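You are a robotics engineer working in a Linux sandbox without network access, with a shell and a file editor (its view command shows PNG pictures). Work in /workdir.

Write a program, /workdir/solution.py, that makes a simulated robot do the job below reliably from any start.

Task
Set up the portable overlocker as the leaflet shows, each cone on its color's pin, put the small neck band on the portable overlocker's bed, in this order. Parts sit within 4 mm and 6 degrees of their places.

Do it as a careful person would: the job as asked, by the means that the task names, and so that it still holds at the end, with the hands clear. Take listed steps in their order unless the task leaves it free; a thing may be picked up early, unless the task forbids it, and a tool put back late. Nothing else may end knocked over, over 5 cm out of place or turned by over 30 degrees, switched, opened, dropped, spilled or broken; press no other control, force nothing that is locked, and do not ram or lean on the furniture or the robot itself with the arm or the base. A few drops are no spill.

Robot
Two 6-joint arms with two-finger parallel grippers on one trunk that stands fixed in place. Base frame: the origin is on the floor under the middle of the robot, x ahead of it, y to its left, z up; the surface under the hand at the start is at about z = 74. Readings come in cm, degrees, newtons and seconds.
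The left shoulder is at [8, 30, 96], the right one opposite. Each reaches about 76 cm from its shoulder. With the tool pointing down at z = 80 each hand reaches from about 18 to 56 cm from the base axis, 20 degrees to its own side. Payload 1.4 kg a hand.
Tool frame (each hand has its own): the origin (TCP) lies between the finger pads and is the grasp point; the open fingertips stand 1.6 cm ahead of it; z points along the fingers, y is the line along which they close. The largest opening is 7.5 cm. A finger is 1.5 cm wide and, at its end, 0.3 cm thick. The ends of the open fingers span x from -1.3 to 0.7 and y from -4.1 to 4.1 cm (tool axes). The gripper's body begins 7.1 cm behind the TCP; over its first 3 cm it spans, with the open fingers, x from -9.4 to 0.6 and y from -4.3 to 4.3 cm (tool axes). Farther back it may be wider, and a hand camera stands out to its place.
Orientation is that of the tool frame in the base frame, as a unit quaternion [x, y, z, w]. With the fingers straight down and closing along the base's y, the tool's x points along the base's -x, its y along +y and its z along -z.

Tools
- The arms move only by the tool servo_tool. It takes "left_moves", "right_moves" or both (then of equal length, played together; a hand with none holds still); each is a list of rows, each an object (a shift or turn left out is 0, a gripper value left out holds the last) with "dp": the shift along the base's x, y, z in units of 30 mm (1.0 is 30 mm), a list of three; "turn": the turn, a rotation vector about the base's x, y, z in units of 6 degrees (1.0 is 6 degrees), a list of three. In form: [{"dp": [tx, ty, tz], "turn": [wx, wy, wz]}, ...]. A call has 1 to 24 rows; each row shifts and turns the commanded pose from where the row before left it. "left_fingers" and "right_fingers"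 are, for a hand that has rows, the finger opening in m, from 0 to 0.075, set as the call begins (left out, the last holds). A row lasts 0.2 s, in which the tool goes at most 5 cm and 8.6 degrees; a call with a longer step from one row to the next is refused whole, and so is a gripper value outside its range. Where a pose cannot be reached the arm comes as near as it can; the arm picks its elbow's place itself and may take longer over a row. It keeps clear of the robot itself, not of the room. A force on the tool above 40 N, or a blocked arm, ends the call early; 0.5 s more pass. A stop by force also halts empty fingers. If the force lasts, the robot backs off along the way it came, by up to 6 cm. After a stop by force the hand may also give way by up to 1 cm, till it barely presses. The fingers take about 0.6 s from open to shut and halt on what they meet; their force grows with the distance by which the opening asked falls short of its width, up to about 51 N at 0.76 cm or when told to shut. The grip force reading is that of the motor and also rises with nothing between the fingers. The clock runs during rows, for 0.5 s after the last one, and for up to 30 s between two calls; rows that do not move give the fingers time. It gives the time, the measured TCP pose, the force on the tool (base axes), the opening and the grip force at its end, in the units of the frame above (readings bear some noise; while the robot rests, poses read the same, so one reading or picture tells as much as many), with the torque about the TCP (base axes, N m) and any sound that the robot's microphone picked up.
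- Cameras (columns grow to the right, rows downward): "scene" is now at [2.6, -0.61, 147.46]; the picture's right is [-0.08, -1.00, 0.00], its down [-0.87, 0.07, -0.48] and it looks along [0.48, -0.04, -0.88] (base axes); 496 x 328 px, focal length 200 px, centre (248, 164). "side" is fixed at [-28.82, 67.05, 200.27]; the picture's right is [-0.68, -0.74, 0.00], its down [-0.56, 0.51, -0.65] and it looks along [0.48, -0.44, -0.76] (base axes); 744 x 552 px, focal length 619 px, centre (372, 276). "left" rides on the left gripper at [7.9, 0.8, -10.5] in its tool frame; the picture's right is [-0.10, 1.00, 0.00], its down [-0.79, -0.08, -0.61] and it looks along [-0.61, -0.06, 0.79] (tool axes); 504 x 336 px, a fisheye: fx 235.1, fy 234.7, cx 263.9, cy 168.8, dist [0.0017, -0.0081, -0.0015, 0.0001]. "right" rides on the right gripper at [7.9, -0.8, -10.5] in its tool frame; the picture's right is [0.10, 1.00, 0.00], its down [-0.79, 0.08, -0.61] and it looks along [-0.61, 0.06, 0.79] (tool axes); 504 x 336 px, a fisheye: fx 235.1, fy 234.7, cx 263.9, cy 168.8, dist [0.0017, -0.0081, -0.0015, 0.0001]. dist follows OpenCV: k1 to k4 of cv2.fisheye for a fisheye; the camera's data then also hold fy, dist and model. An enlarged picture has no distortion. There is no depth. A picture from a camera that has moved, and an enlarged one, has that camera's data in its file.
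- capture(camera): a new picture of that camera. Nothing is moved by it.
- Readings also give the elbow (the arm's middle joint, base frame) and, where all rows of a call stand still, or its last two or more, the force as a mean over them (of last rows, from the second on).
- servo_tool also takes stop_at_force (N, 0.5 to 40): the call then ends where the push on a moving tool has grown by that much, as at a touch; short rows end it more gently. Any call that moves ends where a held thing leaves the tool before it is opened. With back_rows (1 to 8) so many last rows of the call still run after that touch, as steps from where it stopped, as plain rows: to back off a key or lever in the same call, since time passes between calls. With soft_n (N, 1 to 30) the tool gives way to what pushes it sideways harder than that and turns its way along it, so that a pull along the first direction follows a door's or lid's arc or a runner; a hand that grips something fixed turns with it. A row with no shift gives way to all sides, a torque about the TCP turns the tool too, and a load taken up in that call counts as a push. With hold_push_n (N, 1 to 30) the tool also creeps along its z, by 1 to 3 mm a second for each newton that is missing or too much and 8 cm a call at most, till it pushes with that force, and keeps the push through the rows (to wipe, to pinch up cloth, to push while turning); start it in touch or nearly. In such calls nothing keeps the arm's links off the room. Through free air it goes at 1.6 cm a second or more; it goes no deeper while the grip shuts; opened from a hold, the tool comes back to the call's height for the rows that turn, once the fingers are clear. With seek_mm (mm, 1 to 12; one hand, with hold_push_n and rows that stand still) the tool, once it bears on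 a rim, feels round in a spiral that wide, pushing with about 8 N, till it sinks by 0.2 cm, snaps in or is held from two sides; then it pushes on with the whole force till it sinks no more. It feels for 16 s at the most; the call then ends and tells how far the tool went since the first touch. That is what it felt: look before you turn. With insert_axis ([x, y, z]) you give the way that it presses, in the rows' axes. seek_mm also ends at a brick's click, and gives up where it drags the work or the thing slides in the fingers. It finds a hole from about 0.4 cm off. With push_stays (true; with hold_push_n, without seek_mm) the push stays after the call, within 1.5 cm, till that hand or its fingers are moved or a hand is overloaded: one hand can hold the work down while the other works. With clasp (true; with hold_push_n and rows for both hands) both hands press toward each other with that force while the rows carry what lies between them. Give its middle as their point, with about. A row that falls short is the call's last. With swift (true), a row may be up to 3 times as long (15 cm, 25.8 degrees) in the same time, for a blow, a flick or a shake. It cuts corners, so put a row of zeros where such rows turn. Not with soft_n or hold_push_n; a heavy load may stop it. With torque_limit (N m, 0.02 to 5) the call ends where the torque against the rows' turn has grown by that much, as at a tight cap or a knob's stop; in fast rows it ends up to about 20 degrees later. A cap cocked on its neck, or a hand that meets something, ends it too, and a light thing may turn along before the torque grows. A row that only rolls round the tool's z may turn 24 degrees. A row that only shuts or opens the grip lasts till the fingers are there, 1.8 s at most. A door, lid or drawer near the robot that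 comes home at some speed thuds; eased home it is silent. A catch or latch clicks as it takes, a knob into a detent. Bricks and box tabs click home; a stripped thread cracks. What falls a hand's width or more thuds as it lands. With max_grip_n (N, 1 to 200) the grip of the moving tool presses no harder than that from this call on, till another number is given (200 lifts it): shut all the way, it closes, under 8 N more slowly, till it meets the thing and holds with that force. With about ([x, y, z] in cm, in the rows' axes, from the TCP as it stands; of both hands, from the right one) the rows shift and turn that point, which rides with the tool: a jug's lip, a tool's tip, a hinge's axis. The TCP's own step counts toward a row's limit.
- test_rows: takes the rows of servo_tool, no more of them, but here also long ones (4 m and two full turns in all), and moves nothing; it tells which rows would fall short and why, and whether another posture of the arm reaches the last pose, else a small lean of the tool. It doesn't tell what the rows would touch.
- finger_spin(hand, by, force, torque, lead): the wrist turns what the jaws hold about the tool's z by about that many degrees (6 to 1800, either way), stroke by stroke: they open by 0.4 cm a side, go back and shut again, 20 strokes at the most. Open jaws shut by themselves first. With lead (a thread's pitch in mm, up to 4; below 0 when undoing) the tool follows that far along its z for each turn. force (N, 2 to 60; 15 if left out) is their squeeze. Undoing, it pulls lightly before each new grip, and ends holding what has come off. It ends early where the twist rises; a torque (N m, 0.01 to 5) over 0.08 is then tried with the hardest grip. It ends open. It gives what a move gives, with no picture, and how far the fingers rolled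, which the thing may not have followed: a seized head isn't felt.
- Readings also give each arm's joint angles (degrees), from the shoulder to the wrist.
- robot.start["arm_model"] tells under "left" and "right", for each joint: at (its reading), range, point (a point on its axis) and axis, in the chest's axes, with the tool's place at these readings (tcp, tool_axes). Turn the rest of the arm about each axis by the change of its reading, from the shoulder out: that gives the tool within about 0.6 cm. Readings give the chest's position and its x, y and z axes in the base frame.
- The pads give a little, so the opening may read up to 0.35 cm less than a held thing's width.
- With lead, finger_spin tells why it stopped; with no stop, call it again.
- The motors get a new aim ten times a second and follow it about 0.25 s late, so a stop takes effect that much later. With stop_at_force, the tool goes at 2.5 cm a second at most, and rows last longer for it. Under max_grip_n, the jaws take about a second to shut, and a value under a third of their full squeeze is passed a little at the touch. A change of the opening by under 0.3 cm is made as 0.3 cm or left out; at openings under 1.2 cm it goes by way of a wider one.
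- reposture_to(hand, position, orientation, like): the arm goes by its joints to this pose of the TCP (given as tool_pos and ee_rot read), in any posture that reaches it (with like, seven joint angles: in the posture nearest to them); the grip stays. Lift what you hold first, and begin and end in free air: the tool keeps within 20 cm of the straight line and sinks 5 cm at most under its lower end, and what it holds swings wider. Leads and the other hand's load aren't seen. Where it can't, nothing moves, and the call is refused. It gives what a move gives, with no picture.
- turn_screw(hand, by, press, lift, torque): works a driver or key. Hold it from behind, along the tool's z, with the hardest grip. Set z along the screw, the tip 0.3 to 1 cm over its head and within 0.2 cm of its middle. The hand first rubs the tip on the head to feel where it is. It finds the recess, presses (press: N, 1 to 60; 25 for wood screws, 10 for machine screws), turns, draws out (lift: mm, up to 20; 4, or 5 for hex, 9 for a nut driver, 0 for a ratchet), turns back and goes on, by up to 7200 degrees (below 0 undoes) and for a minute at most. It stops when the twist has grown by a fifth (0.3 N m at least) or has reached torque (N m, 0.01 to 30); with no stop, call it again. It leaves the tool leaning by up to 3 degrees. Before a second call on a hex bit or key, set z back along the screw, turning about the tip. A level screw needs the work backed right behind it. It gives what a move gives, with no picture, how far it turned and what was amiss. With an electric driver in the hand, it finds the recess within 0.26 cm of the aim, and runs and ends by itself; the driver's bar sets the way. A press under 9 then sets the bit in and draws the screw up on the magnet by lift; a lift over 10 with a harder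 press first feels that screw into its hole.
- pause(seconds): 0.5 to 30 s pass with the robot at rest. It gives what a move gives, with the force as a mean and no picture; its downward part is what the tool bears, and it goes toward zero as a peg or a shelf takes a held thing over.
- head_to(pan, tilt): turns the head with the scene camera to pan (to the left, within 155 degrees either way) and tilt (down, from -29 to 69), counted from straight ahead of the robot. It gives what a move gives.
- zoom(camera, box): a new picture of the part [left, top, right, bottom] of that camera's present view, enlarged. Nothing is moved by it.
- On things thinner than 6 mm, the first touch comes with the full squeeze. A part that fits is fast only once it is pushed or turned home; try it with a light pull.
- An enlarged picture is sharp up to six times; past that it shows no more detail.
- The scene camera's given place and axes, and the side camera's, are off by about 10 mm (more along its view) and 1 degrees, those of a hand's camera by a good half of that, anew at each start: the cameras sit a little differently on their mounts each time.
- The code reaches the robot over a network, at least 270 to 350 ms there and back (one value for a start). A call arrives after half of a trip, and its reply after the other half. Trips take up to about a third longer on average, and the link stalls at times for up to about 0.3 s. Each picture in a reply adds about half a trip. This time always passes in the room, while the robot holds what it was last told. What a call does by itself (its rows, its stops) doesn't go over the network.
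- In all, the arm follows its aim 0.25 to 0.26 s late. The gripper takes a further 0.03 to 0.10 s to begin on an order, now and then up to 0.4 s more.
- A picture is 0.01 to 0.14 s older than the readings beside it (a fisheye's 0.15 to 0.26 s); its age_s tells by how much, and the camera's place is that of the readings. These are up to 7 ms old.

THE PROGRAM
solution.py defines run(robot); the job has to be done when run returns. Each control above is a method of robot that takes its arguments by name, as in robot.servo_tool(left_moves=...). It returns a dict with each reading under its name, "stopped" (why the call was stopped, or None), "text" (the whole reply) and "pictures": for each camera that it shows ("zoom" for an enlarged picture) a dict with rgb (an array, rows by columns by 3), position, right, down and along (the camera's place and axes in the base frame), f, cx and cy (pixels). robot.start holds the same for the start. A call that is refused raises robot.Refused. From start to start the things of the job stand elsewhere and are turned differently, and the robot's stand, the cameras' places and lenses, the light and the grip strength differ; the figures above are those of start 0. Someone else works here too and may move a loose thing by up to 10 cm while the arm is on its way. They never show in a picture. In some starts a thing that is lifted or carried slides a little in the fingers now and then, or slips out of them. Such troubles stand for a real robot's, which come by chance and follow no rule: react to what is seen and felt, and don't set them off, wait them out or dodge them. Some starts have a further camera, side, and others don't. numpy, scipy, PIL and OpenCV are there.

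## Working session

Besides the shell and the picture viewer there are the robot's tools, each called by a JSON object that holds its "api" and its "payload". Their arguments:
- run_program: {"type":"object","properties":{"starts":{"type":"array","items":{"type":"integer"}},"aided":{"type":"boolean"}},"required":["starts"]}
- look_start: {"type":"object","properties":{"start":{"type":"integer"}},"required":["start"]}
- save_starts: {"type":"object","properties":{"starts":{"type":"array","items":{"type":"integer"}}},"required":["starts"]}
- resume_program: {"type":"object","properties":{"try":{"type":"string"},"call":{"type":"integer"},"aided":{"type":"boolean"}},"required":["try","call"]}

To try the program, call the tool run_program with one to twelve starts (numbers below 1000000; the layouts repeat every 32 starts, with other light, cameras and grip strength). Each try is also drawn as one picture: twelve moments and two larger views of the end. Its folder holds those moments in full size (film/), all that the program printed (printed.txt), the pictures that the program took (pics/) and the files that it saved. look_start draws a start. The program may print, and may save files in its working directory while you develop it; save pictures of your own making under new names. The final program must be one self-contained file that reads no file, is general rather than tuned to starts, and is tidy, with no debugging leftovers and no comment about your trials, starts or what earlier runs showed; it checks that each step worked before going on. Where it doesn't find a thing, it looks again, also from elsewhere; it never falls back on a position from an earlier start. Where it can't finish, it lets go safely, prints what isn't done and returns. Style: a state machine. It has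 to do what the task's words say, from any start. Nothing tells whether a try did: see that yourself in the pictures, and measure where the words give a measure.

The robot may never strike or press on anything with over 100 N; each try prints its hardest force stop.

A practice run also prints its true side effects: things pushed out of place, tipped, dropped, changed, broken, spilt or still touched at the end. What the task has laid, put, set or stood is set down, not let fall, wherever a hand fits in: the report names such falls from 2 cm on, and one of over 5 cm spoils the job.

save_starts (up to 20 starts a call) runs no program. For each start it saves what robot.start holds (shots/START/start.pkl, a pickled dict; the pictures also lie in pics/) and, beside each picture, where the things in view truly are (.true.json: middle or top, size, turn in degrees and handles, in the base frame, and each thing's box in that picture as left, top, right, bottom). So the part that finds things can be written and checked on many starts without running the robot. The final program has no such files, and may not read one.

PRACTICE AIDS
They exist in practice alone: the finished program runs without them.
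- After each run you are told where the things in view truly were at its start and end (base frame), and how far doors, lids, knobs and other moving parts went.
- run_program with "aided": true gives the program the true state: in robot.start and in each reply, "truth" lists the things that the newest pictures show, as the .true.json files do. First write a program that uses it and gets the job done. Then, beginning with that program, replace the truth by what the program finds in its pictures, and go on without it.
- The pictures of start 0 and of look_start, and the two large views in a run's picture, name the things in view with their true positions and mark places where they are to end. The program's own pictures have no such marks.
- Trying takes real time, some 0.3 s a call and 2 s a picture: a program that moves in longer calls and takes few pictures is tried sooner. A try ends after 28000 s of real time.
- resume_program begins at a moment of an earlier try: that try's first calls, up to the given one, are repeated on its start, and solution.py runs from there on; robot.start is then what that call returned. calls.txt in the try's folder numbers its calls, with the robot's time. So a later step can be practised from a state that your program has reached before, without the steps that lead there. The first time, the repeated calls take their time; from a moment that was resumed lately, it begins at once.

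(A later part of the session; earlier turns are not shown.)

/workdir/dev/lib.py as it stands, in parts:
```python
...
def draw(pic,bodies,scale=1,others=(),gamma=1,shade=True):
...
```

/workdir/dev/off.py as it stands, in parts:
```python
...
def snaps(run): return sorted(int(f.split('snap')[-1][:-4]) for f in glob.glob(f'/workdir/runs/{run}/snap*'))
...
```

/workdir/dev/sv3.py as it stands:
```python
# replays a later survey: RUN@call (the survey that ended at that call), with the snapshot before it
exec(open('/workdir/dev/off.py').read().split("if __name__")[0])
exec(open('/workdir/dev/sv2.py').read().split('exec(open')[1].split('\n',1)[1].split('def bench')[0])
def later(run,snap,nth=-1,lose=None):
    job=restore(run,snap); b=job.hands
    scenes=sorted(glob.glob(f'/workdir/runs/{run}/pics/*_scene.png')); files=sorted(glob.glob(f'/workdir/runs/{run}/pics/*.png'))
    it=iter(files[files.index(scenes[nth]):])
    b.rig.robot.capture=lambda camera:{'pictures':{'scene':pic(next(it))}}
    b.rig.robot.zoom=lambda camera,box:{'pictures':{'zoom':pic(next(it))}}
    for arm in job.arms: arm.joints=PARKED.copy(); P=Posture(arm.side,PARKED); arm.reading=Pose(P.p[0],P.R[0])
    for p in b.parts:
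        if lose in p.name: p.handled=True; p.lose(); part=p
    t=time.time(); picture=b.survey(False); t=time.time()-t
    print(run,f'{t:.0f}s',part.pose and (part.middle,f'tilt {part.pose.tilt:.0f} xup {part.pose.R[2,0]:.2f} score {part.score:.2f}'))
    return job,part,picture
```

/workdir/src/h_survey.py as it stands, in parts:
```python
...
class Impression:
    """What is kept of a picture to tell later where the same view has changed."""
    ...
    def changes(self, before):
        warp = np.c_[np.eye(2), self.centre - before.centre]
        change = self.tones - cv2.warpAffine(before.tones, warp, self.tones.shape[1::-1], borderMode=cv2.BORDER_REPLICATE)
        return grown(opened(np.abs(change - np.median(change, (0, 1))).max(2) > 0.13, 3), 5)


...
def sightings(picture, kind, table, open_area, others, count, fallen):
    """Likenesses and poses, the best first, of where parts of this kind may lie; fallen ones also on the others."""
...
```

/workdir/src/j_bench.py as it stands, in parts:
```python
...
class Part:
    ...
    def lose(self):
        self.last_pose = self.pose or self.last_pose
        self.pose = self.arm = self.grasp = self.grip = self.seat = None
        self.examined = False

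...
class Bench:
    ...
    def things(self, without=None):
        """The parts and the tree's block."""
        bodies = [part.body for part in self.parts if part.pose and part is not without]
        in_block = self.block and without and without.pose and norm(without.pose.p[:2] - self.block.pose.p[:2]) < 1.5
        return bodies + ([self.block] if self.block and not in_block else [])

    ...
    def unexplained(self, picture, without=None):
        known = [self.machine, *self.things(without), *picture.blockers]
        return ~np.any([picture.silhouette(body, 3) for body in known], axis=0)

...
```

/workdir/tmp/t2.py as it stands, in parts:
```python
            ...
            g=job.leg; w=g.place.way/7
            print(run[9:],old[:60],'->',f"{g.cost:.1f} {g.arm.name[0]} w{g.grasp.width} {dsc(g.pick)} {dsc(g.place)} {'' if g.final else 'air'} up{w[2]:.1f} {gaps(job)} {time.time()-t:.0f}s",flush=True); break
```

```bash
cd /workdir; cat dev/x_slip.py; for n in 139 141 143 146 149; do echo == $n; grep -n -E "DROP|drop|TEST" runs/067_start$n/log.txt | cut -c1-200; done
```

```text
# practice only: each step's part is let fall once, somewhere on its first carry
_carry=Job.carry; _fol=Arm.follow; SL={'on':None}
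def carry(self):
    if RESUME or getattr(self.step,'dropped',0) or not any(k in self.step.name for k in SLIP_PARTS): return _carry(self)
    self.step.dropped=1; self.hands.park(self.hands.rig.other(self.leg.arm)); SL['on']=self.part
    return _carry(self)
Job.carry=carry
def fol(self,path,speed):
    part,SL['on']=SL['on'],None
    if not part: return _fol(self,path,speed)
    g=np.random.default_rng(DBG['calls']+int(self.rig.robot.start['pictures']['scene']['rgb'].sum()))
    fine=np.vstack([np.linspace(a,b,int(travel(a,b))+2)[:-1] for a,b in zip(path,path[1:])]); u=g.uniform(0,.8); k=int(u*len(fine))
    if k>1: _fol(self,list(fine[:k:3])+[fine[k]],speed)
    part.ride(); say(f'TEST drop {part.name} u{u:.2f}',part.middle,f'tilt {part.pose.tilt:.0f}')
    self.fingers(min(7.5,self.opening+3)); self.send([STILL]*3); self.fingers(0)
    return False
Arm.follow=fol
_giveup=Job.give_up
def give_up(self):
    _giveup(self); say('TEST FAILED',self.step.name,[(t['centre'],t.get('tilt')) for t in DBG['truth'] or [] if t['name'].split()[-1]==self.step.name.split()[-1] and 'centre' in t])
    ps=[p for p in self.hands.parts if p.kind is self.step.kind and not p.seat]; p=max(ps,key=lambda p:p.handled)
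    p.seat=Pose((0,0,-200)); p.pose=self.hands.machine.pose@p.seat; self.step.part=p
    return State.SURVEY
Job.give_up=give_up
_rec=Job.recover
def rec(self):
    r=_rec(self); SL['tell']=True; return r
Job.recover=rec
_sv=Job.survey
def sv(self):
    r=_sv(self)
    if SL.pop('tell',0):
        for p in self.hands.parts:
            if p.handled and not p.seat: say('TEST seen',p.name,p.pose and (p.middle,f't{p.pose.tilt:.0f} s{p.score:.2f}',versus(self.hands,p)))
    return r
Job.survey=sv
SETBACKS_A_STEP=7
== 139
49:[103|205|172] TEST drop trim catcher u0.44 [ 43.54 -40.73  84.56] tilt 1
53:[115|218|183] TEST seen trim catcher (array([ 43.09, -40.84,  76.39]), 't178 s0.86', 'err [ 0.35 -0.25 -0.21] true tilt 3 yaw 1.0')
221:[452|849|653] TEST drop thread tree u0.05 [ 58.17 -42.33  95.53] tilt 1
225:[464|861|683] TEST seen thread tree None
230:[474|900|738] TEST seen thread tree None
235:[484|937|796] TEST seen thread tree (array([48.36, -5.89, 88.5 ]), 't1 s0.35', 'err [-18.59  45.98  13.4 ] true tilt 92 yaw 32.0')
245:[501|985|853] TEST seen thread tree (array([48.55, -5.98, 88.52]), 't1 s0.35', 'err [-18.4   45.9   13.42] true tilt 92 yaw 32.0')
252:[512|1012|905] TEST seen thread tree None
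260:[526|1060|970] TEST seen thread tree None
268:[535|1113|1020] TEST FAILED thread tree [([67.2, -52.5, 75.1], 92)]
280:[558|1152|1053] TEST drop neck band u0.04 [ 35.32 -33.25  80.8 ] tilt 1
284:[570|1164|1065] TEST seen neck band (array([ 34.8 , -34.34,  74.44]), 't1 s0.95', 'err [-0.01  0.37  0.24] true tilt None yaw None')
== 141
53:[130|228|179] TEST drop trim catcher u0.40 [ 50.13 -31.3   80.82] tilt 26
57:[142|240|195] TEST seen trim catcher (array([ 49.08, -32.15,  76.42]), 't179 s0.90', 'err [ 0.46 -0.37 -0.38] true tilt 0 yaw 78.0')
88:[216|405|351] TEST seen trim catcher (array([ 34.23, -42.95,  79.79]), 't90 s0.00', 'err [-0.15  0.07  0.29] true tilt 90 yaw 44.0')
100:[237|448|385] TEST seen trim catcher (array([ 32.47, -44.99,  79.95]), 't91 s0.00', 'err [-0.2   0.12  0.45] true tilt 90 yaw 60.0')
112:[258|484|406] TEST seen trim catcher (array([ 31.15, -47.06,  79.8 ]), 't90 s0.00', 'err [-0.1   0.04  0.3 ] true tilt 90 yaw 41.0')
124:[279|524|437] TEST seen trim catcher (array([ 29.29, -48.97,  79.99]), 't90 s0.00', 'err [-0.16  0.13  0.49] true tilt 90 yaw 58.0')
136:[299|567|455] TEST FAILED trim catcher [([28.4, -49.7, 79.5], 90)]
279:[611|1116|882] TEST drop thread tree u0.62 [ 42.59 -25.69  97.64] tilt 1
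283:[623|1126|911] TEST seen thread tree (array([ 50.51, -17.24,  88.51]), 't0 s0.43', 'err [12.03 16.95 13.31] true tilt 92 yaw -28.0')
290:[638|1166|957] TEST seen thread tree (array([33.3 , 65.53, 88.56]), 't1 s0.56', 'err [-5.53 99.64 13.36] true tilt 92 yaw -28.0')
298:[653|1203|1001] TEST seen thread tree (array([34.3 , 67.8 , 88.25]), 't1 s0.57', 'err [ -4.54 101.91  13.05] true tilt 92 yaw -28.0')
310:[674|1251|1036] TEST seen thread tree (array([34.18, 67.52, 87.86]), 't2 s0.57', 'err [ -4.66 101.63  12.66] true tilt 92 yaw -28.0')
322:[695|1291|1067] TEST seen thread tree (array([33.54, 67.79, 87.9 ]), 't2 s0.57', 'err [ -5.3 101.9  12.7] true tilt 92 yaw -28.0')
333:[715|1326|1103] TEST seen thread tree None
343:[724|1372|1133] TEST FAILED thread tree [([37.3, -34.7, 75.2], 92)]
355:[751|1421|1175] TEST drop neck band u0.49 [ 30.83 -19.91  87.46] tilt 3
359:[763|1432|1185] TEST seen neck band (array([ 33.73, -18.41,  74.53]), 't0 s0.55', 'err [ 0.75  0.2  -0.47] true tilt None yaw None')
== 143
52:[114|212|177] TEST drop trim catcher u0.44 [ 45.21 -27.15  88.89] tilt 5
56:[126|224|192] TEST seen trim catcher (array([ 44.89, -25.95,  76.47]), 't178 s0.91', 'err [ 0.32 -0.11 -0.13] true tilt 3 yaw -7.0')
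223:[466|816|620] TEST drop thread tree u0.41 [ 53.97 -20.8  120.11] tilt 5
227:[478|827|637] TEST seen thread tree (array([42.89, -5.42, 88.39]), 't0 s0.48', 'err [-6.12  6.91  8.19] true tilt 66 yaw -34.0')
234:[491|859|680] TEST seen thread tree (array([48.12, -6.65, 88.93]), 't1 s0.46', 'err [-0.89  5.69  8.73] true tilt 66 yaw -34.0')
241:[504|889|715] TEST seen thread tree (array([40.11, -5.11, 88.59]), 't0 s0.43', 'err [-8.9   7.22  8.39] true tilt 66 yaw -34.0')
248:[517|923|760] TEST seen thread tree (array([34.37, -4.9 , 88.45]), 't0 s0.41', 'err [-14.64   7.42   8.25] true tilt 66 yaw -34.0')
255:[530|958|807] TEST seen thread tree None
260:[542|998|877] TEST seen thread tree (array([48.91, -7.22, 88.86]), 't1 s0.45', 'err [-0.1   5.12  8.66] true tilt 66 yaw -34.0')
267:[548|1029|894] TEST FAILED thread tree [([47.9, -12.0, 80.2], 66)]
278:[575|1070|930] TEST drop neck band u0.10 [ 34.68 -24.91  81.68] tilt 0
282:[587|1082|941] TEST seen neck band (array([ 33.95, -25.14,  74.03]), 't1 s0.58', 'err [-0.03 -0.43 -0.67] true tilt None yaw None')
== 146
54:[124|216|174] TEST drop trim catcher u0.03 [ 58.94 -37.36  81.35] tilt 1
58:[136|228|209] TEST seen trim catcher (array([ 59.85, -37.62,  75.91]), 't1 s0.71', 'err [ 0.83 -0.55 -0.89] true tilt 0 yaw 1.0')
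243:[525|905|705] TEST drop thread tree u0.35 [ 53.26 -16.97 111.74] tilt 17
247:[537|915|738] TEST seen thread tree None
252:[549|956|782] TEST seen thread tree (array([ 80.24, -25.25,  75.11]), 't97 s0.69', 'err [26.11 14.17 -0.99] true tilt 84 yaw -41.0')
256:[556|956|830] TEST seen thread tree (array([ 80.24, -25.25,  75.11]), 't97 s0.69', 'err [26.11 14.17 -0.99] true tilt 84 yaw -41.0')
260:[563|956|864] TEST seen thread tree (array([ 80.24, -25.25,  75.11]), 't97 s0.69', 'err [26.11 14.17 -0.99] true tilt 84 yaw -41.0')
264:[570|956|901] TEST seen thread tree (array([ 79.76, -24.71,  74.69]), 't95 s0.69', 'err [25.63 14.71 -1.41] true tilt 84 yaw -41.0')
268:[577|956|928] TEST seen thread tree (array([ 79.76, -24.71,  74.69]), 't95 s0.69', 'err [25.63 14.71 -1.41] true tilt 84 yaw -41.0')
272:[577|956|954] TEST FAILED thread tree [([53.7, -40.5, 76.1], 84)]
284:[597|1090|1001] TEST drop neck band u0.73 [ 31.56 -16.6   91.15] tilt 3
288:[609|1101|1016] TEST seen neck band (array([ 80.18, -30.07,  74.7 ]), 't0 s0.40', 'err [ 52.82 -26.36  73.9 ] true tilt None yaw None')
292:[616|1101|1027] TEST seen neck band (array([ 80.56, -25.76,  74.72]), 't0 s0.38', 'err [ 53.23 -22.05  73.92] true tilt None yaw None')
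296:[623|1101|1037] TEST seen neck band (array([ 79.7 , -34.78,  74.74]), 't0 s0.34', 'err [ 52.3  -31.06  73.94] true tilt None yaw None')
300:[630|1101|1049] TEST seen neck band None
305:[640|1137|1066] TEST seen neck band (array([ 80.53, -28.68,  74.61]), 't0 s0.64', 'err [ 53.18 -24.97  73.81] true tilt None yaw None')
309:[647|1137|1073] TEST seen neck band (array([ 80.53, -28.68,  74.61]), 't0 s0.64', 'err [ 53.18 -24.97  73.81] true tilt None yaw None')
313:[647|1137|1074] TEST FAILED neck band [([26.9, -4.8, 0.8], None)]
== 149
51:[117|214|180] TEST drop trim catcher u0.37 [ 38.21 -36.28  93.44] tilt 4
55:[129|225|212] TEST seen trim catcher (array([ 36.25, -35.04,  78.2 ]), 't91 s0.60', 'err [-1.17  1.13  1.9 ] true tilt 1 yaw -21.0')
165:[349|612|483] TEST seen blue cone (array([45.78, 18.75, 82.27]), 't2 s0.91', 'err [-1.19 -0.44  1.87] true tilt 0 yaw 91.0')
245:[501|897|699] TEST drop thread tree u0.57 [ 41.97 -17.6  101.92] tilt 1
249:[513|907|724] TEST seen thread tree (array([ 54.52, -32.96,  74.84]), 't90 s0.58', 'err [ 0.5  -0.22 -0.76] true tilt 90 yaw 47.0')
294:[618|1104|940] TEST drop neck band u0.54 [ 27.61 -22.56  88.7 ] tilt 1
298:[630|1115|953] TEST seen neck band (array([ 28.2 , -22.38,  73.44]), 't3 s0.87', 'err [ 0.32 -0.25 -0.96] true tilt None yaw None')
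302:[637|1115|961] TEST seen neck band (array([ 28.2 , -22.38,  73.44]), 't3 s0.87', 'err [ 0.32 -0.25 -0.96] true tilt None yaw None')
306:[644|1115|970] TEST seen neck band (array([ 28.2 , -22.38,  73.44]), 't3 s0.87', 'err [ 0.32 -0.25 -0.96] true tilt None yaw None')
310:[651|1115|977] TEST seen neck band (array([ 28.2 , -22.38,  73.44]), 't3 s0.87', 'err [ 0.32 -0.25 -0.96] true tilt None yaw None')
314:[658|1115|984] TEST seen neck band (array([ 28.2 , -22.38,  73.44]), 't3 s0.87', 'err [ 0.32 -0.25 -0.96] true tilt None yaw None')
318:[665|1115|992] TEST seen neck band (array([ 28.2 , -22.38,  73.44]), 't3 s0.87', 'err [ 0.32 -0.25 -0.96] true tilt None yaw None')
322:[665|1115|993] TEST FAILED neck band [([29.4, -22.5, 74.4], None)]
```

```bash
cd /workdir; cat > dev/tr.py <<'E'
exec(open('/workdir/dev/sv3.py').read())
import re
def case(run,what):
    L=open(f'/workdir/runs/{run}/log.txt').read().split('\n'); k=next(i for i,l in enumerate(L) if 'TEST drop '+what in l)
    call=int(L[k][1:].split('|')[0]); nth=1+sum('survey M' in l for l in L[:k])
    return later(run,max(c for c in snaps(run) if c<call),nth,what)
if __name__=='__main__':
    ims=[]
    for run in sys.argv[2:]:
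        job,part,p=case(run,sys.argv[1]); im=draw(p,[part.body] if part.pose else [],shade=False); ims.append(im[:,600:])
    H=max(i.shape[0] for i in ims); ims=[cv2.copyMakeBorder(i,0,H-i.shape[0],0,900-i.shape[1],0) for i in ims]
    if len(ims)%2: ims.append(0*ims[0])
    cv2.imwrite('/workdir/tmp/m.png',cv2.resize(np.vstack([np.hstack(ims[i:i+2]) for i in range(0,len(ims),2)]),None,fx=.8,fy=.8,interpolation=cv2.INTER_AREA))
E
python dev/tr.py 'thread tree' 067_start139 067_start141 067_start143 067_start146
```

```text
067_start139 7s None
067_start141 6s (array([ 50.51, -17.24,  88.51]), 'tilt 0 xup 0.00 score 0.43')
067_start143 6s (array([42.89, -5.42, 88.39]), 'tilt 0 xup -0.00 score 0.48')
067_start146 8s None
```

View /workdir/tmp/m.png

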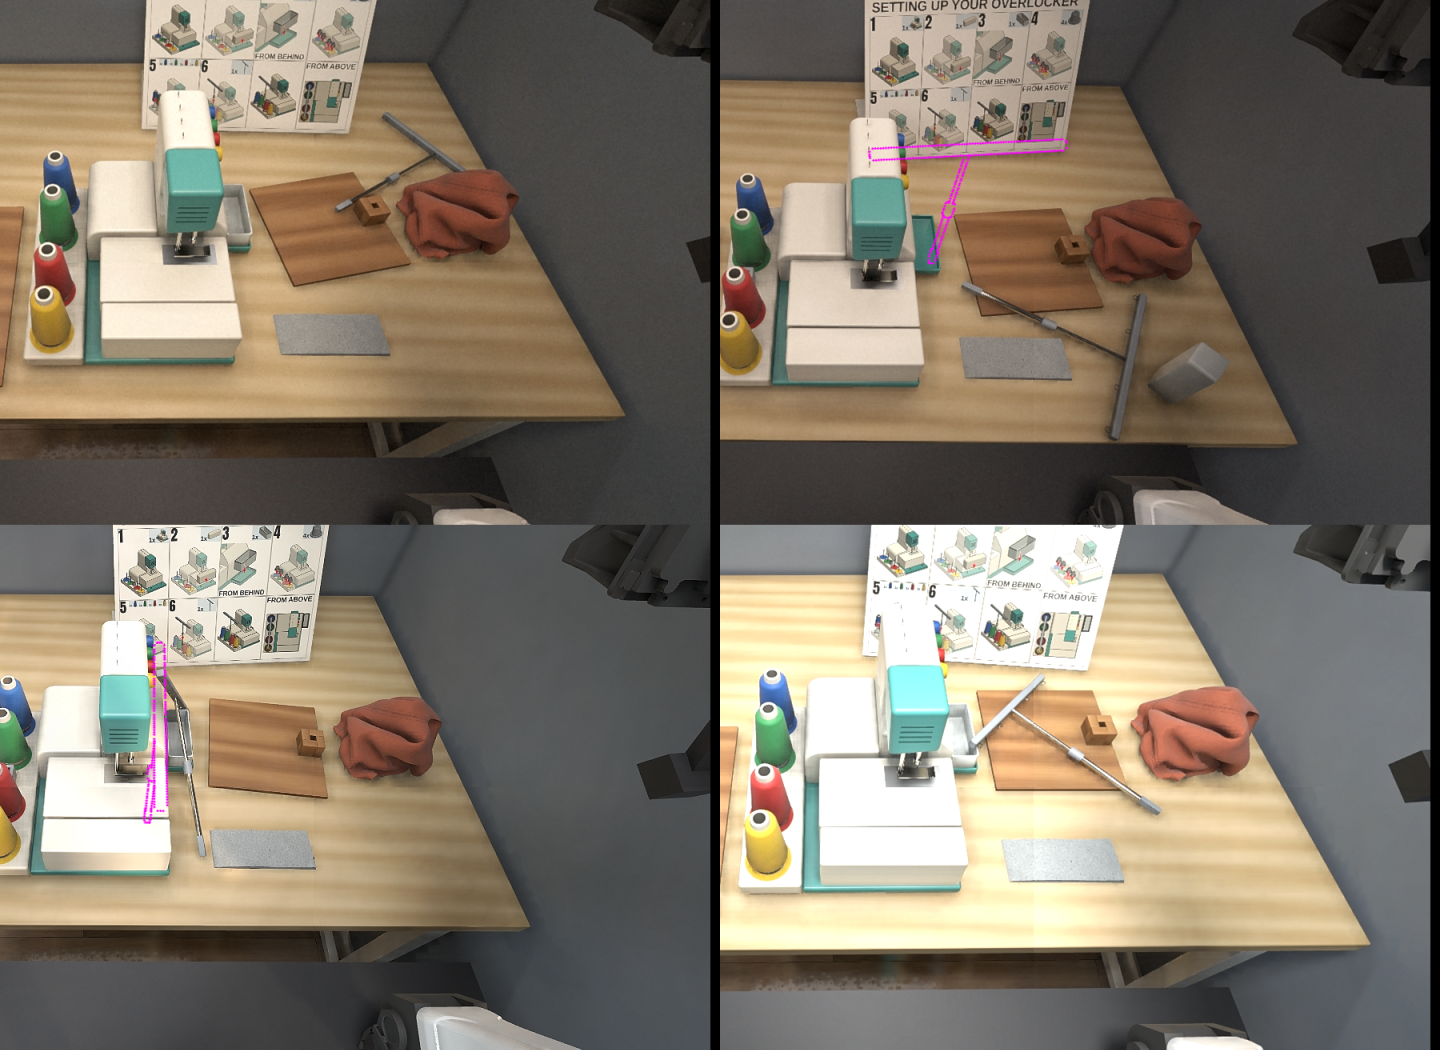

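```bash
cd /workdir; cat > tmp/t1.py <<'E'
exec(open('/workdir/dev/tr.py').read().split("if __name__=='__main__':\n    ims")[0])
for run in ['067_start139','067_start141','067_start143','067_start146','067_start149']:
    job,part,p=case(run,'thread tree'); b=job.hands; part.lose(); kind=part.kind
    ch=Impression(p).changes(b.orderly); others=[b.machine,*b.things()]
    keep=kind.rests; kind.rests=keep[1:]
    for name,area in (('all',b.unexplained(p)|ch),('changed',ch)):
        t=time.time(); f=sightings(p,kind,b.table,area,others,1,True)
        print('  ',name,f'{time.time()-t:.0f}s',[(round(s,2),q(kind.middle).round(1).tolist(),round(q.tilt)) for s,q in f[:3]])
    kind.rests=keep
E
python tmp/t1.py
```

```text
067_start139 7s None
   all 5s [(np.float64(0.48), [94.8, -34.7, 75.2], 91), (np.float64(0.47), [94.8, -35.8, 75.0], 91), (np.float64(0.47), [94.5, -32.0, 75.1], 89)]
   changed 4s [(np.float64(0.19), [67.6, -51.9, 74.7], 91), (np.float64(0.18), [67.2, -51.7, 75.1], 91), (np.float64(0.18), [90.1, -68.5, 75.1], 89)]
067_start141 6s (array([ 50.51, -17.24,  88.51]), 'tilt 0 xup 0.00 score 0.43')
   all 4s [(np.float64(0.47), [90.7, -32.8, 75.1], 89), (np.float64(0.45), [90.8, -33.8, 75.1], 89), (np.float64(0.44), [90.8, -31.0, 75.2], 90)]
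   changed 4s [(np.float64(0.34), [39.0, -34.7, 74.3], 90), (np.float64(0.32), [38.8, -34.5, 74.7], 91), (np.float64(0.31), [38.6, -34.3, 75.1], 92)]
067_start143 8s (array([42.89, -5.42, 88.39]), 'tilt 0 xup -0.00 score 0.48')
   all 4s [(np.float64(0.19), [9.5, 52.9, 75.1], 89), (np.float64(0.18), [10.0, 54.1, 75.1], 89), (np.float64(0.18), [10.6, 55.5, 75.1], 89)]
   changed 3s [(np.float64(0.52), [93.8, -12.6, 75.2], 90), (np.float64(0.5), [93.8, -11.5, 75.1], 89), (np.float64(0.5), [93.3, -16.0, 75.4], 88)]
067_start146 11s None
   all 6s [(np.float64(0.43), [38.4, -6.9, 75.1], 91), (np.float64(0.43), [38.3, -11.7, 75.1], 90), (np.float64(0.42), [38.4, -10.1, 75.1], 90)]
   changed 2s [(np.float64(0.79), [72.1, -17.6, 75.6], 96), (np.float64(0.78), [72.7, -18.1, 75.3], 95), (np.float64(0.78), [71.0, -16.4, 75.5], 97)]
067_start149 10s (array([ 54.52, -32.96,  74.84]), 'tilt 90 xup -0.00 score 0.58')
   all 7s [(np.float64(0.58), [54.5, -33.0, 74.8], 90), (np.float64(0.57), [54.5, -32.9, 74.9], 89), (np.float64(0.57), [54.6, -33.0, 74.7], 89)]
   changed 5s [(np.float64(0.58), [54.5, -33.0, 74.8], 90), (np.float64(0.57), [54.5, -32.9, 74.9], 89), (np.float64(0.57), [54.6, -33.0, 74.7], 89)]
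```

```bash
cd /workdir; grep -n -A12 "def tree_shapes" src/d_models.py; sed -n '/^class Picture/,/^class Edges/p' src/c_vision.py; sed -n 1,30p src/c_vision.py
```

```text
64:def tree_shapes():
65-    return [Lathe(0, 0, [(0.01, 0), (0.1, 0.3)], 'metal', step=0.15, core=(0.38, 0.38)),
66-            Box((-0.49, 0.49), (-0.49, 0.49), (0.3, 3.4), 0.05, 'metal', foot=0, step=0.15),
67-            Lathe(0, 0, [(0.45, 3.4), (0.45, 13.9)], 'metal', 0.5, foot=0),
68-            Lathe(0, 0, [(0.74, 13.9), (0.74, 16.1)], 'grey'),
69-            Lathe(0, 0, [(0.3, 16.1), (0.3, 27.4)], 'metal', 0.3, foot=0),
70-            Box((-13.2, 13.2), (-0.7, 0.7), (27.4, 28.4), 0.25, 'pale', foot=1),
71-            Box((-12.7, 12.7), (-0.1, 0.1), (26.4, 27.4), weight=0)]
72-
73-
74-def block_shapes():
75-    """The block that the tree stands in at first, in the tree's frame."""
76-    return [Box((-2, 2), (-2, 2), (0, 3.2), weight=0)]
class Picture:
    """A camera picture with its place in the room and its white-balanced colour classes."""

    def __init__(self, data, white=None):
        self.rgb = np.asarray(data['rgb'])
        self.f = np.array([data['f'], data.get('fy', data['f'])], float)
        self.c = np.array([data['cx'], data['cy']], float) - 0.5
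        self.dist = data.get('dist')
        u, _, v = np.linalg.svd(np.array([data['right'], data['down'], data['along']], float).T)
        self.given = self.pose = Pose(data['position'], u @ v)
        self.image = cv2.GaussianBlur(self.rgb.astype(np.float32), (0, 0), 0.6)
        self.free = np.ones(self.rgb.shape[:2], np.uint8)
        self.free[:2], self.free[-2:], self.free[:, :2], self.free[:, -2:] = 0, 0, 0, 0
        if self.dist is not None:
            rows, columns = np.indices(self.free.shape)
            self.free[np.hypot(columns - self.c[0], rows - self.c[1]) > 1.06 * self.f[0]] = 0
        self.white = np.asarray(white_in(self.rgb) if white is None else white, np.float32)
        self.hue, self.saturation, self.value = cv2.split(cv2.cvtColor((self.image + 2) / self.white, cv2.COLOR_RGB2HSV))
        self.blockers, self.classes = [], {}

    def colour(self, name, blur=0.0):
        """How much each pixel looks like the colour, from 0 to 1."""
        if (name, blur) not in self.classes:
            if blur:
                share = cv2.GaussianBlur(self.colour(name), (0, 0), blur)
            elif name in HUES:
                hue, spread, least = HUES[name]
                share = (ramp(np.abs(wrap(self.hue - hue)), spread + 4, spread - 4)
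                         * ramp(self.saturation, least - 0.07, least + 0.07) * ramp(self.value, 0.1, 0.2))
            elif name == 'white':
                share = ramp(self.saturation, 0.32, 0.2) * ramp(self.value, 0.34, 0.58) * (1 - self.colour('wood'))
            elif name == 'grey':
                cold = ramp(np.abs(wrap(self.hue - 215)), 70, 40)
                bright = ramp(self.value - 0.2 * cold * ramp(self.saturation, 0.02, 0.08), 0.75, 0.9)
                share = (ramp(self.saturation - 0.1 * cold, 0.28, 0.16) * ramp(self.value, 0.08, 0.22)
                         * (1 - 0.6 * bright) * (1 - self.colour('wood')))
            elif name == 'pale':
                share = np.maximum(self.colour('white'), 0.35 * self.colour('grey'))
            elif name == 'dark':
                share = ramp(self.value, 0.5, 0.28) * ramp(self.saturation * self.value, 0.2, 0.1)
            elif name == 'lit':
                share = ramp(self.value / cv2.GaussianBlur(self.value, (0, 0), 3), 0.98, 1.07)
            else:
                share = np.full_like(self.hue, 0.5)
            self.classes[name, blur] = share.astype(np.float32)
        return self.classes[name, blur]

    def bend(self, angle):
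        k, square = self.dist, angle * angle
        return 1 + square * (k[0] + square * (k[1] + square * (k[2] + square * k[3])))

    def project(self, points):
        local = self.pose.local(points)
        if self.dist is None:
            return local[..., :2] / np.maximum(local[..., 2:], 0.05) * self.f + self.c
        radius = np.maximum(np.hypot(local[..., 0], local[..., 1]), 1e-9)
        angle = np.minimum(np.arctan2(radius, local[..., 2]), 1.6)
        return local[..., :2] * (angle * self.bend(angle) / radius)[..., None] * self.f + self.c

    def rays(self, pixels):
        flat = (np.asarray(pixels, float) - self.c) / self.f
        if self.dist is None:
            return unit(np.concatenate([flat, np.ones_like(flat[..., :1])], -1)) @ self.pose.R.T
        angle = radius = np.maximum(np.linalg.norm(flat, axis=-1, keepdims=True), 1e-9)
        for _ in range(4):
            angle = radius / self.bend(angle)
        return np.concatenate([flat / radius * np.sin(angle), np.cos(angle)], -1) @ self.pose.R.T

    def on_level(self, pixels, z):
        """Where the pixels' rays meet the level plane at height z."""
        rays = self.rays(pixels)
        return self.pose.p + rays * ((z - self.pose.p[2]) / np.minimum(rays[..., 2:], -1e-3))

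    @staticmethod
    def sample(image, pixels):
        pixels = np.clip(pixels, -9, 9999).astype(np.float32)
        flat = pixels.reshape(-1, 1, 2) if pixels.ndim != 3 else pixels
        return cv2.remap(image, flat, None, cv2.INTER_LINEAR).reshape(pixels.shape[:-1] + image.shape[2:])

    def shows(self, pixels):
        return self.sample(self.free, pixels) > 0 if len(pixels) else np.zeros(0, bool)

    def silhouette(self, body, margin=0):
        """A mask of the pixels that the body covers."""
        mask = np.zeros_like(self.free)
        for piece in (piece for shape in body.solids for piece in shape.pieces):
            points = body.pose(piece)
            points = points[self.pose.local(points)[:, 2] > 0.5]
            if len(points) > 2:
                hull = cv2.convexHull((8 * np.clip(self.project(points), -4000, 4000)).round().astype(np.int32))
                cv2.fillConvexPoly(mask, hull, 1, shift=3)
        return cv2.dilate(mask, round_kernel(margin)) > 0


# --------------------------------------------------------------------------- fitting models to pictures

class Edges:


# --------------------------------------------------------------------------- pictures

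CONE_COLOURS = ('blue', 'green', 'red', 'yellow')
COLOUR_NAMES = CONE_COLOURS + ('teal', 'white', 'grey', 'pale', 'dark', 'metal', 'lit')
HUES = {  # hue, its half range and the least saturation
    'blue': (218, 18, 0.36), 'green': (137, 20, 0.28), 'red': (356, 12, 0.36), 'yellow': (50, 11, 0.52),
    'teal': (178, 19, 0.22), 'wood': (37, 18, 0.15)}


def ramp(value, zero, one):
    return np.clip((value - zero) / (one - zero), 0, 1)


CLIPPED = 248


def white_in(rgb):
    """The colour of well-lit white in a picture that shows some."""
    pixels = np.asarray(rgb)[::2, ::2].reshape(-1, 3) + 1.0
    least = pixels.min(1)
    low, high = np.percentile(least, [95, 99])
    white = np.median(pixels[(least >= low) & (least <= high)], 0)
    for _ in range(3):
        shade = pixels / white
        plain = pixels[(np.ptp(shade, axis=1) < 0.13 * shade.max(1)) & (shade.min(1) > 0.6) & (pixels.max(1) < CLIPPED)]
        if len(plain) > 100:
            cast = np.median(plain / plain.mean(1, keepdims=True), 0)
            white = cast * white.min() / cast.min()
```

```bash
cd /workdir; sed -n '/^class Edges/,$p' src/c_vision.py
```

```text
class Edges:
    """The outline samples of a body that a picture should show."""

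    def __init__(self, picture, body, others, pivot):
        eye = picture.pose.p
        rows, colours = body.outline(eye)
        keep = np.flatnonzero(rows[:, 9])
        pixels = picture.project(rows[keep, :3])
        lengths = np.linalg.norm(picture.project(rows[keep, :3] + rows[keep, 3:6]) - pixels, axis=1) * picture.shows(pixels)
        keep = keep[np.diff(np.cumsum(np.r_[0.5, np.minimum(lengths / SAMPLE_SPACING, 1)]).astype(int)) > 0]
        for blocker in [body, *others, *picture.blockers]:
            if len(keep):
                keep = keep[~blocker.hides(rows[keep, :3] + 0.04 * rows[keep, 6:9], eye)]
        self.picture, self.index, self.colours = picture, keep, colours[keep]
        self.points, self.weights, self.crease = rows[keep, :3], np.abs(rows[keep, 9]), rows[keep, 9] < 0
        self.pixels, self.threads = picture.project(self.points), self.colours < len(CONE_COLOURS)
        slopes = np.stack([picture.project(self.points + 0.01 * a) - self.pixels for a in np.eye(3)], -1) / 0.01
        along = unit(np.einsum('nij,nj->ni', slopes, rows[keep, 3:6]))
        across = along[:, ::-1] * [1, -1]
        self.normals = across * np.where(np.einsum('ni,nij,nj->n', across, slopes, rows[keep, 6:9]) < 0, -1, 1)[:, None]
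        turns = np.radians(np.cross((self.points - pivot)[:, None], slopes))
        self.motion = np.concatenate([slopes, turns], -1)
        self.motion_across = np.einsum('ni,nij->nj', self.normals, self.motion)

    def __len__(self):
        return len(self.index)

    def shares(self, pixels, blur=0.0, chosen=None):
        """How much each sample's pixels look like the colour that should lie within it."""
        colours = self.colours if chosen is None else self.colours[chosen]
        result = np.zeros(pixels.shape[:2], np.float32)
        for k in np.unique(colours):
            result[colours == k] = Picture.sample(self.picture.colour(COLOUR_NAMES[k], blur), pixels[colours == k])
        return result

    def contrast(self, twists, width):
        """For each twist of the body: how well its colour lies within the outline and not outside."""
        chosen = np.flatnonzero(~self.crease)
        chosen = chosen[::len(chosen) // 350 + 1]
        if not len(chosen):
            return np.zeros(len(twists))
        pixels = self.pixels[chosen, None] + (self.motion[chosen] @ twists.T).transpose(0, 2, 1)
        step, blur = width * self.normals[chosen, None], round(0.6 * width)
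        difference = self.shares(pixels - step, blur, chosen) - self.shares(pixels + step, blur, chosen)
        return self.weights[chosen] @ (difference * self.picture.shows(pixels)) * len(self) / len(chosen)

    def profiles(self, reach):
        """Offsets across the outline within reach pixels; for each sample the slope there, and how clear an edge lies there."""
        offsets = np.arange(-reach - 2.5, reach + 2.6, 0.5)
        pixels = self.pixels[:, None] + offsets[None, :, None] * self.normals[:, None]
        along = (self.normals[:, ::-1] * [1, -1])[:, None]
        profile = sum(Picture.sample(self.picture.image, pixels + k * along) for k in (-0.8, 0, 0.8)) / 3
        light = 0.3 * self.picture.white.mean() + 0.7 * profile.mean(2).max(1, keepdims=True)
        slope = np.linalg.norm(profile[:, 6:-4] - profile[:, 4:-6], axis=2) / light
        share = self.shares(pixels)
        within = np.maximum(share, self.shares(pixels - SHEEN * self.normals[:, None]) * self.threads[:, None])[:, 1:-9]
        fitting = (0.12 + 0.88 * within) * (1 - 0.7 * share[:, 9:-1] * within)
        fitting[self.crease] = 0.6
        peaks = (slope > np.roll(slope, 1, axis=1)) & (slope >= np.roll(slope, -1, axis=1))
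        clear = peaks * ramp(slope, 0.015, 0.13) * fitting
        clear[:, [0, -1]] = 0
        return offsets[5:-5], slope, clear

    def measure(self, reach):
        """Each sample's offset to the best edge within reach pixels, and how clear that edge is."""
        offsets, slope, clear = self.profiles(reach)
        rows, best = np.arange(len(self)), (clear * np.exp(-0.7 * (offsets / reach) ** 2)).argmax(1)
        a, b, c = (slope[rows, best + k - len(offsets) * (k > 0)] for k in (-1, 0, 1))
        return offsets[best] + np.clip(0.25 * (a - c) / np.minimum(a - 2 * b + c, -1e-9), -0.3, 0.3), clear[rows, best]

    def support(self, twists, width):
        """For each twist of the body: how much of its outline meets an edge within width pixels."""
        shifts = self.motion_across @ twists.T
        offsets, _, clear = self.profiles(min(int(np.abs(shifts).max()) + 3, 90))
        near = cv2.dilate(ramp(clear, 0.05, 0.3), np.ones((1, 2 * round(2 * width) + 1)))
        near = cv2.GaussianBlur(near - near.mean(1, keepdims=True), (0, 1), width)
        places = np.clip(np.rint(2 * (shifts - offsets[0])), 0, len(offsets) - 1).astype(int)
        return self.weights @ np.take_along_axis(near, places, 1)


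class Fit:
    """A body's fitted pose, the information that the pictures gave on it, and how much outline agreed."""

    def __init__(self, pose, information, agreed, expected, surprise):
        self.pose, self.information, self.agreed = pose, information, agreed
        self.quality = agreed / max(expected, 1.0)
        self.merit = self.quality - 0.004 * surprise


def spread(shift, turn):
    """Covariance of a twist from its standard deviations (one number or three each)."""
    return np.diag(np.r_[np.broadcast_to(shift, 3), np.broadcast_to(turn, 3)] ** 2)


def turned(covariance, R):
    """A twist covariance that is given in the axes R, in outer axes."""
    both = np.kron(np.eye(2), R)
    return both @ covariance @ both.T


def search_pose(body, pictures, covariance, others, pivot):
    """Annealed random search for the twist under which the body's colours fill its outline."""
    generator, root = np.random.default_rng(0), np.linalg.cholesky(covariance)
    best, pose = np.zeros(6), body.pose
    for scale in (1.4, 0.8, 0.45, 0.25, 0.14, 0.08):
        here = pivot + (root @ best)[:3]
        views = [v for v in (Edges(p, body.at(pose), others, here) for p in pictures) if len(v)]
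        if not views:
            break
        steps = np.vstack([np.zeros(6), scale * generator.standard_normal((700, 6))])
        blurs = [scale * np.median(np.linalg.norm(v.motion_across @ root, axis=1)) for v in views]
        scores = sum(v.contrast(steps @ root.T, np.clip(0.45 * b, 1.5, 7)) for v, b in zip(views, blurs))
        scores = scores - 0.004 * sum(v.weights.sum() for v in views) * ((best + steps) ** 2).sum(1)
        best = best + steps[np.argsort(-scores)[:4]].mean(0)
        pose = body.pose.moved(root @ best, pivot)
        if max(blurs) < 1.5:
            break
    return pose


def scanned_poses(body, pictures, covariance, others, pivot):
    """A few poses in which the outline meets many edges."""
    generator, root = np.random.default_rng(0), np.linalg.cholesky(covariance)
    views = [v for v in (Edges(p, body, others, pivot) for p in pictures) if len(v)]
    steps = 1.3 * generator.standard_normal((6000, 6))
    for width, scale in ((3, 0.25), (1.5, 0.1), (1, 0)):
        scores = sum(v.support(steps @ root.T, width) for v in views) - 0.5 * (steps ** 2).sum(1)
        marks = np.vstack([v.motion_across[::7] for v in views]) @ root @ steps.T if views else steps.T
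        best = []
        for _ in range(8 if scale else 3):
            best.append(steps[scores.argmax()])
            scores[np.abs(marks - marks[:, scores.argmax(), None]).max(0) < 3 * width + 3] = -np.inf
        steps = np.repeat(best, 500 if scale else 1, 0)
        steps = steps + scale * generator.standard_normal(steps.shape)
    return [body.pose.moved(root @ step, pivot) for step in steps]


def refined(body, pose, pictures, covariance, others, pivot):
    """The fit to the nearest edges, starting from this pose."""
    anchor, prior = body.pose.local(pivot), np.linalg.inv(covariance)
    for reach in (6, 4, 3, 2):
        here = pose(anchor)
        views = [v for v in (Edges(p, body.at(pose), others, here) for p in pictures) if len(v)]
        if not views:
            return Fit(body.pose, np.zeros((6, 6)), 0.0, 0.0, 0.0)
        motion, weights = np.vstack([v.motion_across for v in views]), np.concatenate([v.weights for v in views])
        reach = min(reach, 2 + round(2 * np.sqrt(np.percentile((motion @ covariance * motion).sum(1), 80))))
        offsets, clear = (np.concatenate(x) for x in zip(*(v.measure(reach) for v in views)))
        away = np.r_[here - pivot, spin_of(pose.R @ body.pose.R.T)]
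        step = np.zeros(6)
        for tolerance in np.linspace(0.6, 0.3, 4) * reach:
            trust = weights * clear / (1 + ((offsets - motion @ step) / tolerance) ** 2) ** 2
            information = (motion.T * trust) @ motion / EDGE_NOISE ** 2
            step = np.linalg.solve(information + prior, (motion.T * trust) @ offsets / EDGE_NOISE ** 2 - prior @ away)
        pose = pose.moved(step, here)
    agreed = weights @ ((np.abs(offsets - motion @ step) < 1.3) * ramp(clear, 0.1, 0.3))
    return Fit(pose, information, agreed, weights.sum(), (away + step) @ prior @ (away + step))


def fit_pose(body, pictures, covariance, others=(), pivot=None, search=True, thorough=False):
    """Fits the body's outline to the pictures; its present pose and the covariance are the prior.

    The search goes by colours. It goes on by edges alone for bare metal, and if thorough wherever the fit is not clear.
    """
    task = pictures, covariance, others, body.pose.p if pivot is None else pivot

    def best_of(poses):
        return max((refined(body, pose, *task) for pose in poses), key=lambda fit: fit.merit)

    fit, bare = best_of([body.pose, search_pose(body, *task)] if search else [body.pose]), body.shapes[0].colour == 'metal'
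    if search and bare or thorough and fit.quality < CLEAR_FIT:
        rival = best_of(scanned_poses(body, *task))
        if rival.merit > fit.merit + (0 if bare else 0.05):
            return rival
    return fit


CLEAR_FIT = 0.78  # the share of the outline that leaves no doubt
SAMPLE_SPACING = 3.0  # pixels
SHEEN = 4.0  # pixels; so far from a cone's edge the thread's gloss may hide its colour
EDGE_NOISE = 1.0  # pixels; more than one sample's scatter, since neighbours err together
```

```bash
cd /workdir; cat src/g_plan.py | sed -n 1,215p
```

```text
# --------------------------------------------------------------------------- planning

FAR = 3.0  # clearance beyond this counts for nothing


class Reach:
    """One arm's geometry: its true tool pose is its reading plus error modes whose sizes are learnt on the way."""

    def __init__(self, side):
        self.side, self.disfavour = side, 0.0  # the extra cost of an arm that has had setbacks with the present part
        count = Posture(side, np.zeros(6)).error_modes().shape[-1]
        self.errors, self.doubt = np.r_[USUAL_SAG, np.zeros(count - 2)], np.eye(count)

    def true_poses(self, posture):
        twists = posture.error_modes() @ self.errors
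        return posture.p + twists[:, :3], spins(twists[:, 3:]) @ posture.R

    def joints_to(self, p, R):
        """The joint readings at which the tool truly has these poses, and their room to their limits."""
        joints, room = joints_for(self.side, p, R)
        for _ in range(2):
            twists = Posture(self.side, joints).error_modes() @ self.errors
            joints, room = joints_for(self.side, p - twists[:, :3], spins(-twists[:, 3:]) @ R)
        return joints, room

    def balls(self, joints, opening, load=None):
        """Centres and radii of the links, the hand and the points of its load, for each row of joints."""
        posture = Posture(self.side, joints)
        p, R = self.true_poses(posture)
        hand = hand_balls(self.side, round(opening, 1))
        if load is not None:
            hand = np.vstack([hand, np.c_[load, np.zeros(len(load))]])
        centres = p[:, None] + hand[:, :3] @ R.transpose(0, 2, 1)
        return np.concatenate([posture.link_balls(), centres], 1), np.r_[LINK_RADII, hand[:, 3]]

    def body(self, joints, opening):
        """The arm as an obstacle to the other one."""
        centres, radii = self.balls(joints, opening)
        chosen = radii > 0.35
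        return Body([Balls(centres[0, chosen], radii[chosen] + 1.0)])

    def clearance(self, joints, opening, obstacles, load=None, part=None):
        """The least gap to the obstacles and the arm's own foot; a part may lie closer, between the fingers."""
        centres, radii = self.balls(joints, opening, load)
        posture = Posture(self.side, joints)
        points, sizes = centres.reshape(-1, 3), np.tile(radii, len(centres))
        distances = sizes + FAR
        for body in obstacles:
            body.limit(points, distances)
        if part is not None:
            own = sizes + FAR
            part.limit(points, own)
            distances = np.minimum(distances, own + np.where(sizes < 0.7, 0.5, 0))
        gaps = (distances - sizes).reshape(len(centres), -1).min(1)
        foot = np.tile(arm_base(self.side), (len(centres), 1, 1))
        own = np.concatenate([foot, foot - 7 * Z, centres[:, :3]], 1)
        hand = np.arange(len(radii)) >= len(LINK_RADII) - 4
        apart = np.linalg.norm(centres[:, hand, None] - own[:, None], axis=-1) - radii[hand, None] - 6.0
        radius = ((posture.wrist - arm_base(self.side)) * posture.outward).sum(1)
        return np.min([gaps, apart.min((1, 2)), radius - 9], axis=0)


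class Site:
    """A tool pose at a part, with the way by which the open hand comes or leaves."""

    def __init__(self, tool, way, cost):
        self.tool, self.way, self.cost = tool, way, cost


APPROACH = 7.0


def best_site(reach, kind, grasp, pose, rise, obstacles, leaving):
    """The best way to have the grasp on a part at this pose, such that it can rise by so much in the hand."""
    frames = pose.R @ kind.symmetries
    p, R = pose.p + frames @ grasp.pose.p, frames @ grasp.pose.R
    if joints_for(reach.side, p, R)[1].max() < -8:
        return None
    joints, room = reach.joints_to(p, R)
    raised, raised_room = reach.joints_to(p + rise * Z, R)
    room = np.minimum(room, raised_room)
    keep = np.flatnonzero(room > 1)
    if not len(keep):
        return None
    part, swept = kind.body.at(pose), [Body(grasp.shuns, pose)] if leaving and grasp.shuns else []
    gap = reach.clearance(joints[keep], grasp.opening, obstacles, part=part)
    keep, gap = keep[gap > 0.1], gap[gap > 0.1]
    if not len(keep):
        return None
    p, R, joints, raised, room = p[keep], R[keep], joints[keep], raised[keep], room[keep]
    for share in (0.3, 0.65, 1.0):
        gap = np.minimum(gap, reach.clearance(joints + share * (raised - joints), grasp.width, obstacles) - 0.2 * share)
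    strain = 0.6 * (joints[:, 4] / 80) ** 2 + 0.3 * (joints[:, 5] / 110) ** 2 + 0.8 * ramp(raised[:, 2], 52, 30) ** 2
    best = None
    for way in (-R[:, :, 2], unit(Z - R[:, :, 2]), np.tile(Z, (len(p), 1))):
        away, away_room = reach.joints_to(p + APPROACH * way, R)
        least = gap
        for share in (0.15, 0.35, 0.65, 1.0):
            along = reach.joints_to(p + share * APPROACH * way, R)[0]
            least = np.minimum(least, reach.clearance(along, grasp.opening, obstacles + swept, part=part) - 0.3 * share)
        slack = np.minimum(room, away_room)
        cost = strain + 3 * ramp(least, 1.3, 0.1) ** 2 + 0.3 * ramp(least, FAR, 0) + 2 * ramp(slack, 14, 1) ** 2
        cost[(least < 0.1) | (slack < 1)] = np.inf
        k = cost.argmin()
        if cost[k] < (best.cost if best else np.inf):
            best = Site(Pose(p[k], R[k]), APPROACH * way[k], cost[k])
    return best


class Hold:
    """An arm's grasp on a part at one site; without a site the part is in the hand already."""

    def __init__(self, arm, grasp, site, cost):
        self.arm, self.grasp, self.site, self.cost = arm, grasp, site, cost

    def body(self):
        """The arm as it stands at the site."""
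        joints = self.arm.joints_to(self.site.tool.p[None], self.site.tool.R[None])[0]
        return self.arm.body(joints, self.grasp.opening)


class Leg:
    """What is done in one grasp: the part is taken by the pick and brought to the target, at the place.

    The target is its seat, a spot on the table, or a pose in the air where the taker takes it over.
    """

    def __init__(self, pick, target, place, cost, final=False, taker=None):
        self.arm, self.grasp, self.pick = pick.arm, pick.grasp, pick.site
        self.target, self.place, self.cost, self.final, self.taker = target, place, cost, final, taker


class Planner:
    """Plans how a part gets from where it is to its seat, over which it needs room to rise."""

    def __init__(self, arms, kind, start, goal, rise, obstacles, held=None):
        self.arms, self.kind, self.obstacles, self.held = arms, kind, obstacles, held
        self.start, self.goal, self.rise = start, goal, rise
        self.options = [(arm, grasp) for grasp in sorted(kind.grasps, key=lambda g: g.cost) for arm in arms]
        self.pick, self.place = lru_cache(None)(self.pick), lru_cache(None)(self.place)

    def hold(self, arm, grasp, pose, rise, cost, others=()):
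        site = best_site(arm, self.kind, grasp, pose, rise, [*self.obstacles, *others], pose is self.goal)
        return site and Hold(arm, grasp, site, cost + site.cost)

    def pick(self, arm, grasp):
        """The hold at the start; it costs more where other things hide the part from the hand's camera."""
        hold = self.held or self.hold(arm, grasp, self.start, self.kind.lift, grasp.cost + arm.disfavour)
        if hold and hold.site:
            points, eye = self.start(self.kind.skin[:30]), hold.site.tool(arm.mount.p) + 0.38 * hold.site.way
            hidden = np.any([body.hides(points, eye) for body in self.obstacles[1:]], axis=0)
            hold.cost += 2.5 * ramp(hidden.mean(), 0.45, 0.9)
        return hold

    def place(self, arm, grasp):
        return (grasp.tips or self.goal.tilt < 10) and self.hold(arm, grasp, self.goal, self.rise, grasp.sway)

    def direct(self):
        best = None
        for arm, grasp in [(self.held.arm, self.held.grasp)] if self.held else self.options:
            bound = best.cost if best else np.inf
            pick = grasp.cost + grasp.sway < bound and self.pick(arm, grasp)
            place = pick and pick.cost + grasp.sway < bound and self.place(arm, grasp)
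            if place and pick.cost + place.cost < bound:
                best = Leg(pick, self.goal, place.site, pick.cost + place.cost, final=True)
        return best

    def few(self, thorough, find, extra):
        """The cheapest few holds of each arm at each width, with grasps that differ."""
        chosen, (count, apart) = [], (20, 8) if thorough else (5, 17)
        for hold in sorted(filter(None, (find(*option) for option in self.options)), key=lambda h: h.cost + extra(h)):
            own = [h.grasp.pose for h in chosen if h.arm is hold.arm and h.grasp.width == hold.grasp.width]
            if len(own) < count and all(norm(hold.grasp.pose.twist_to(pose) * [6, 6, 6, 1, 1, 1]) > apart for pose in own):
                chosen.append(Hold(hold.arm, hold.grasp, hold.site, hold.cost + extra(hold)))
        return chosen

    def cheapest(self, holds, pose, rise, bound, others=()):
        """The best of these holds that also serves at the pose, and how it does, if cheaper than bound."""
        best = None
        for hold in holds:
            there = hold.cost < bound and self.hold(hold.arm, hold.grasp, pose, rise, hold.cost, others)
            if there and there.cost < bound:
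                best, bound = (hold, there), there.cost
        return best or (None, None)

    def detour(self, stops, aloft, thorough, bound):
        """The first leg of the best plan with a change of grasp at one of the stops, if cheaper than bound.

        A thorough search tries more holds, and in the air lets the taker choose first.
        """
        picks = [self.held] if self.held else self.few(thorough, self.pick, lambda hold: 0)
        places = self.few(thorough, self.place, lambda hold: hold.grasp.cost)
        best, rise = None, 0.0 if aloft else self.kind.lift
        for stop, taker in product(stops, self.arms):
            takes = [hold for hold in places if hold.arm is taker]
            gives = [hold for hold in picks if not (aloft and hold.arm is taker)]
            if not takes or not gives:
                continue
            first = thorough and aloft and self.cheapest(takes, stop, rise, bound)[1]
            pick, down = self.cheapest(gives, stop, rise, bound - takes[0].cost, [first.body()] if first else [])
            up = down and self.cheapest(takes, self.kind.settled(stop), rise, bound - down.cost,
                                        [down.body()] if aloft else [])[1]
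            if up and aloft:
                down = self.hold(pick.arm, pick.grasp, stop, rise, pick.cost, [up.body()])
            if up and down and down.cost + up.cost < bound:
                bound = down.cost + up.cost
                best = Leg(pick, stop, down.site, bound + DETOUR_COST, taker=up if aloft else None)
        return best

    def plan(self, table_stops, air_stops):
        best = self.direct()
        for thorough, (stops, aloft) in product((False, True), ((table_stops, False), (air_stops, True))):
            if not best or not thorough and best.cost > 3.5 + 4 * (not best.final):
```

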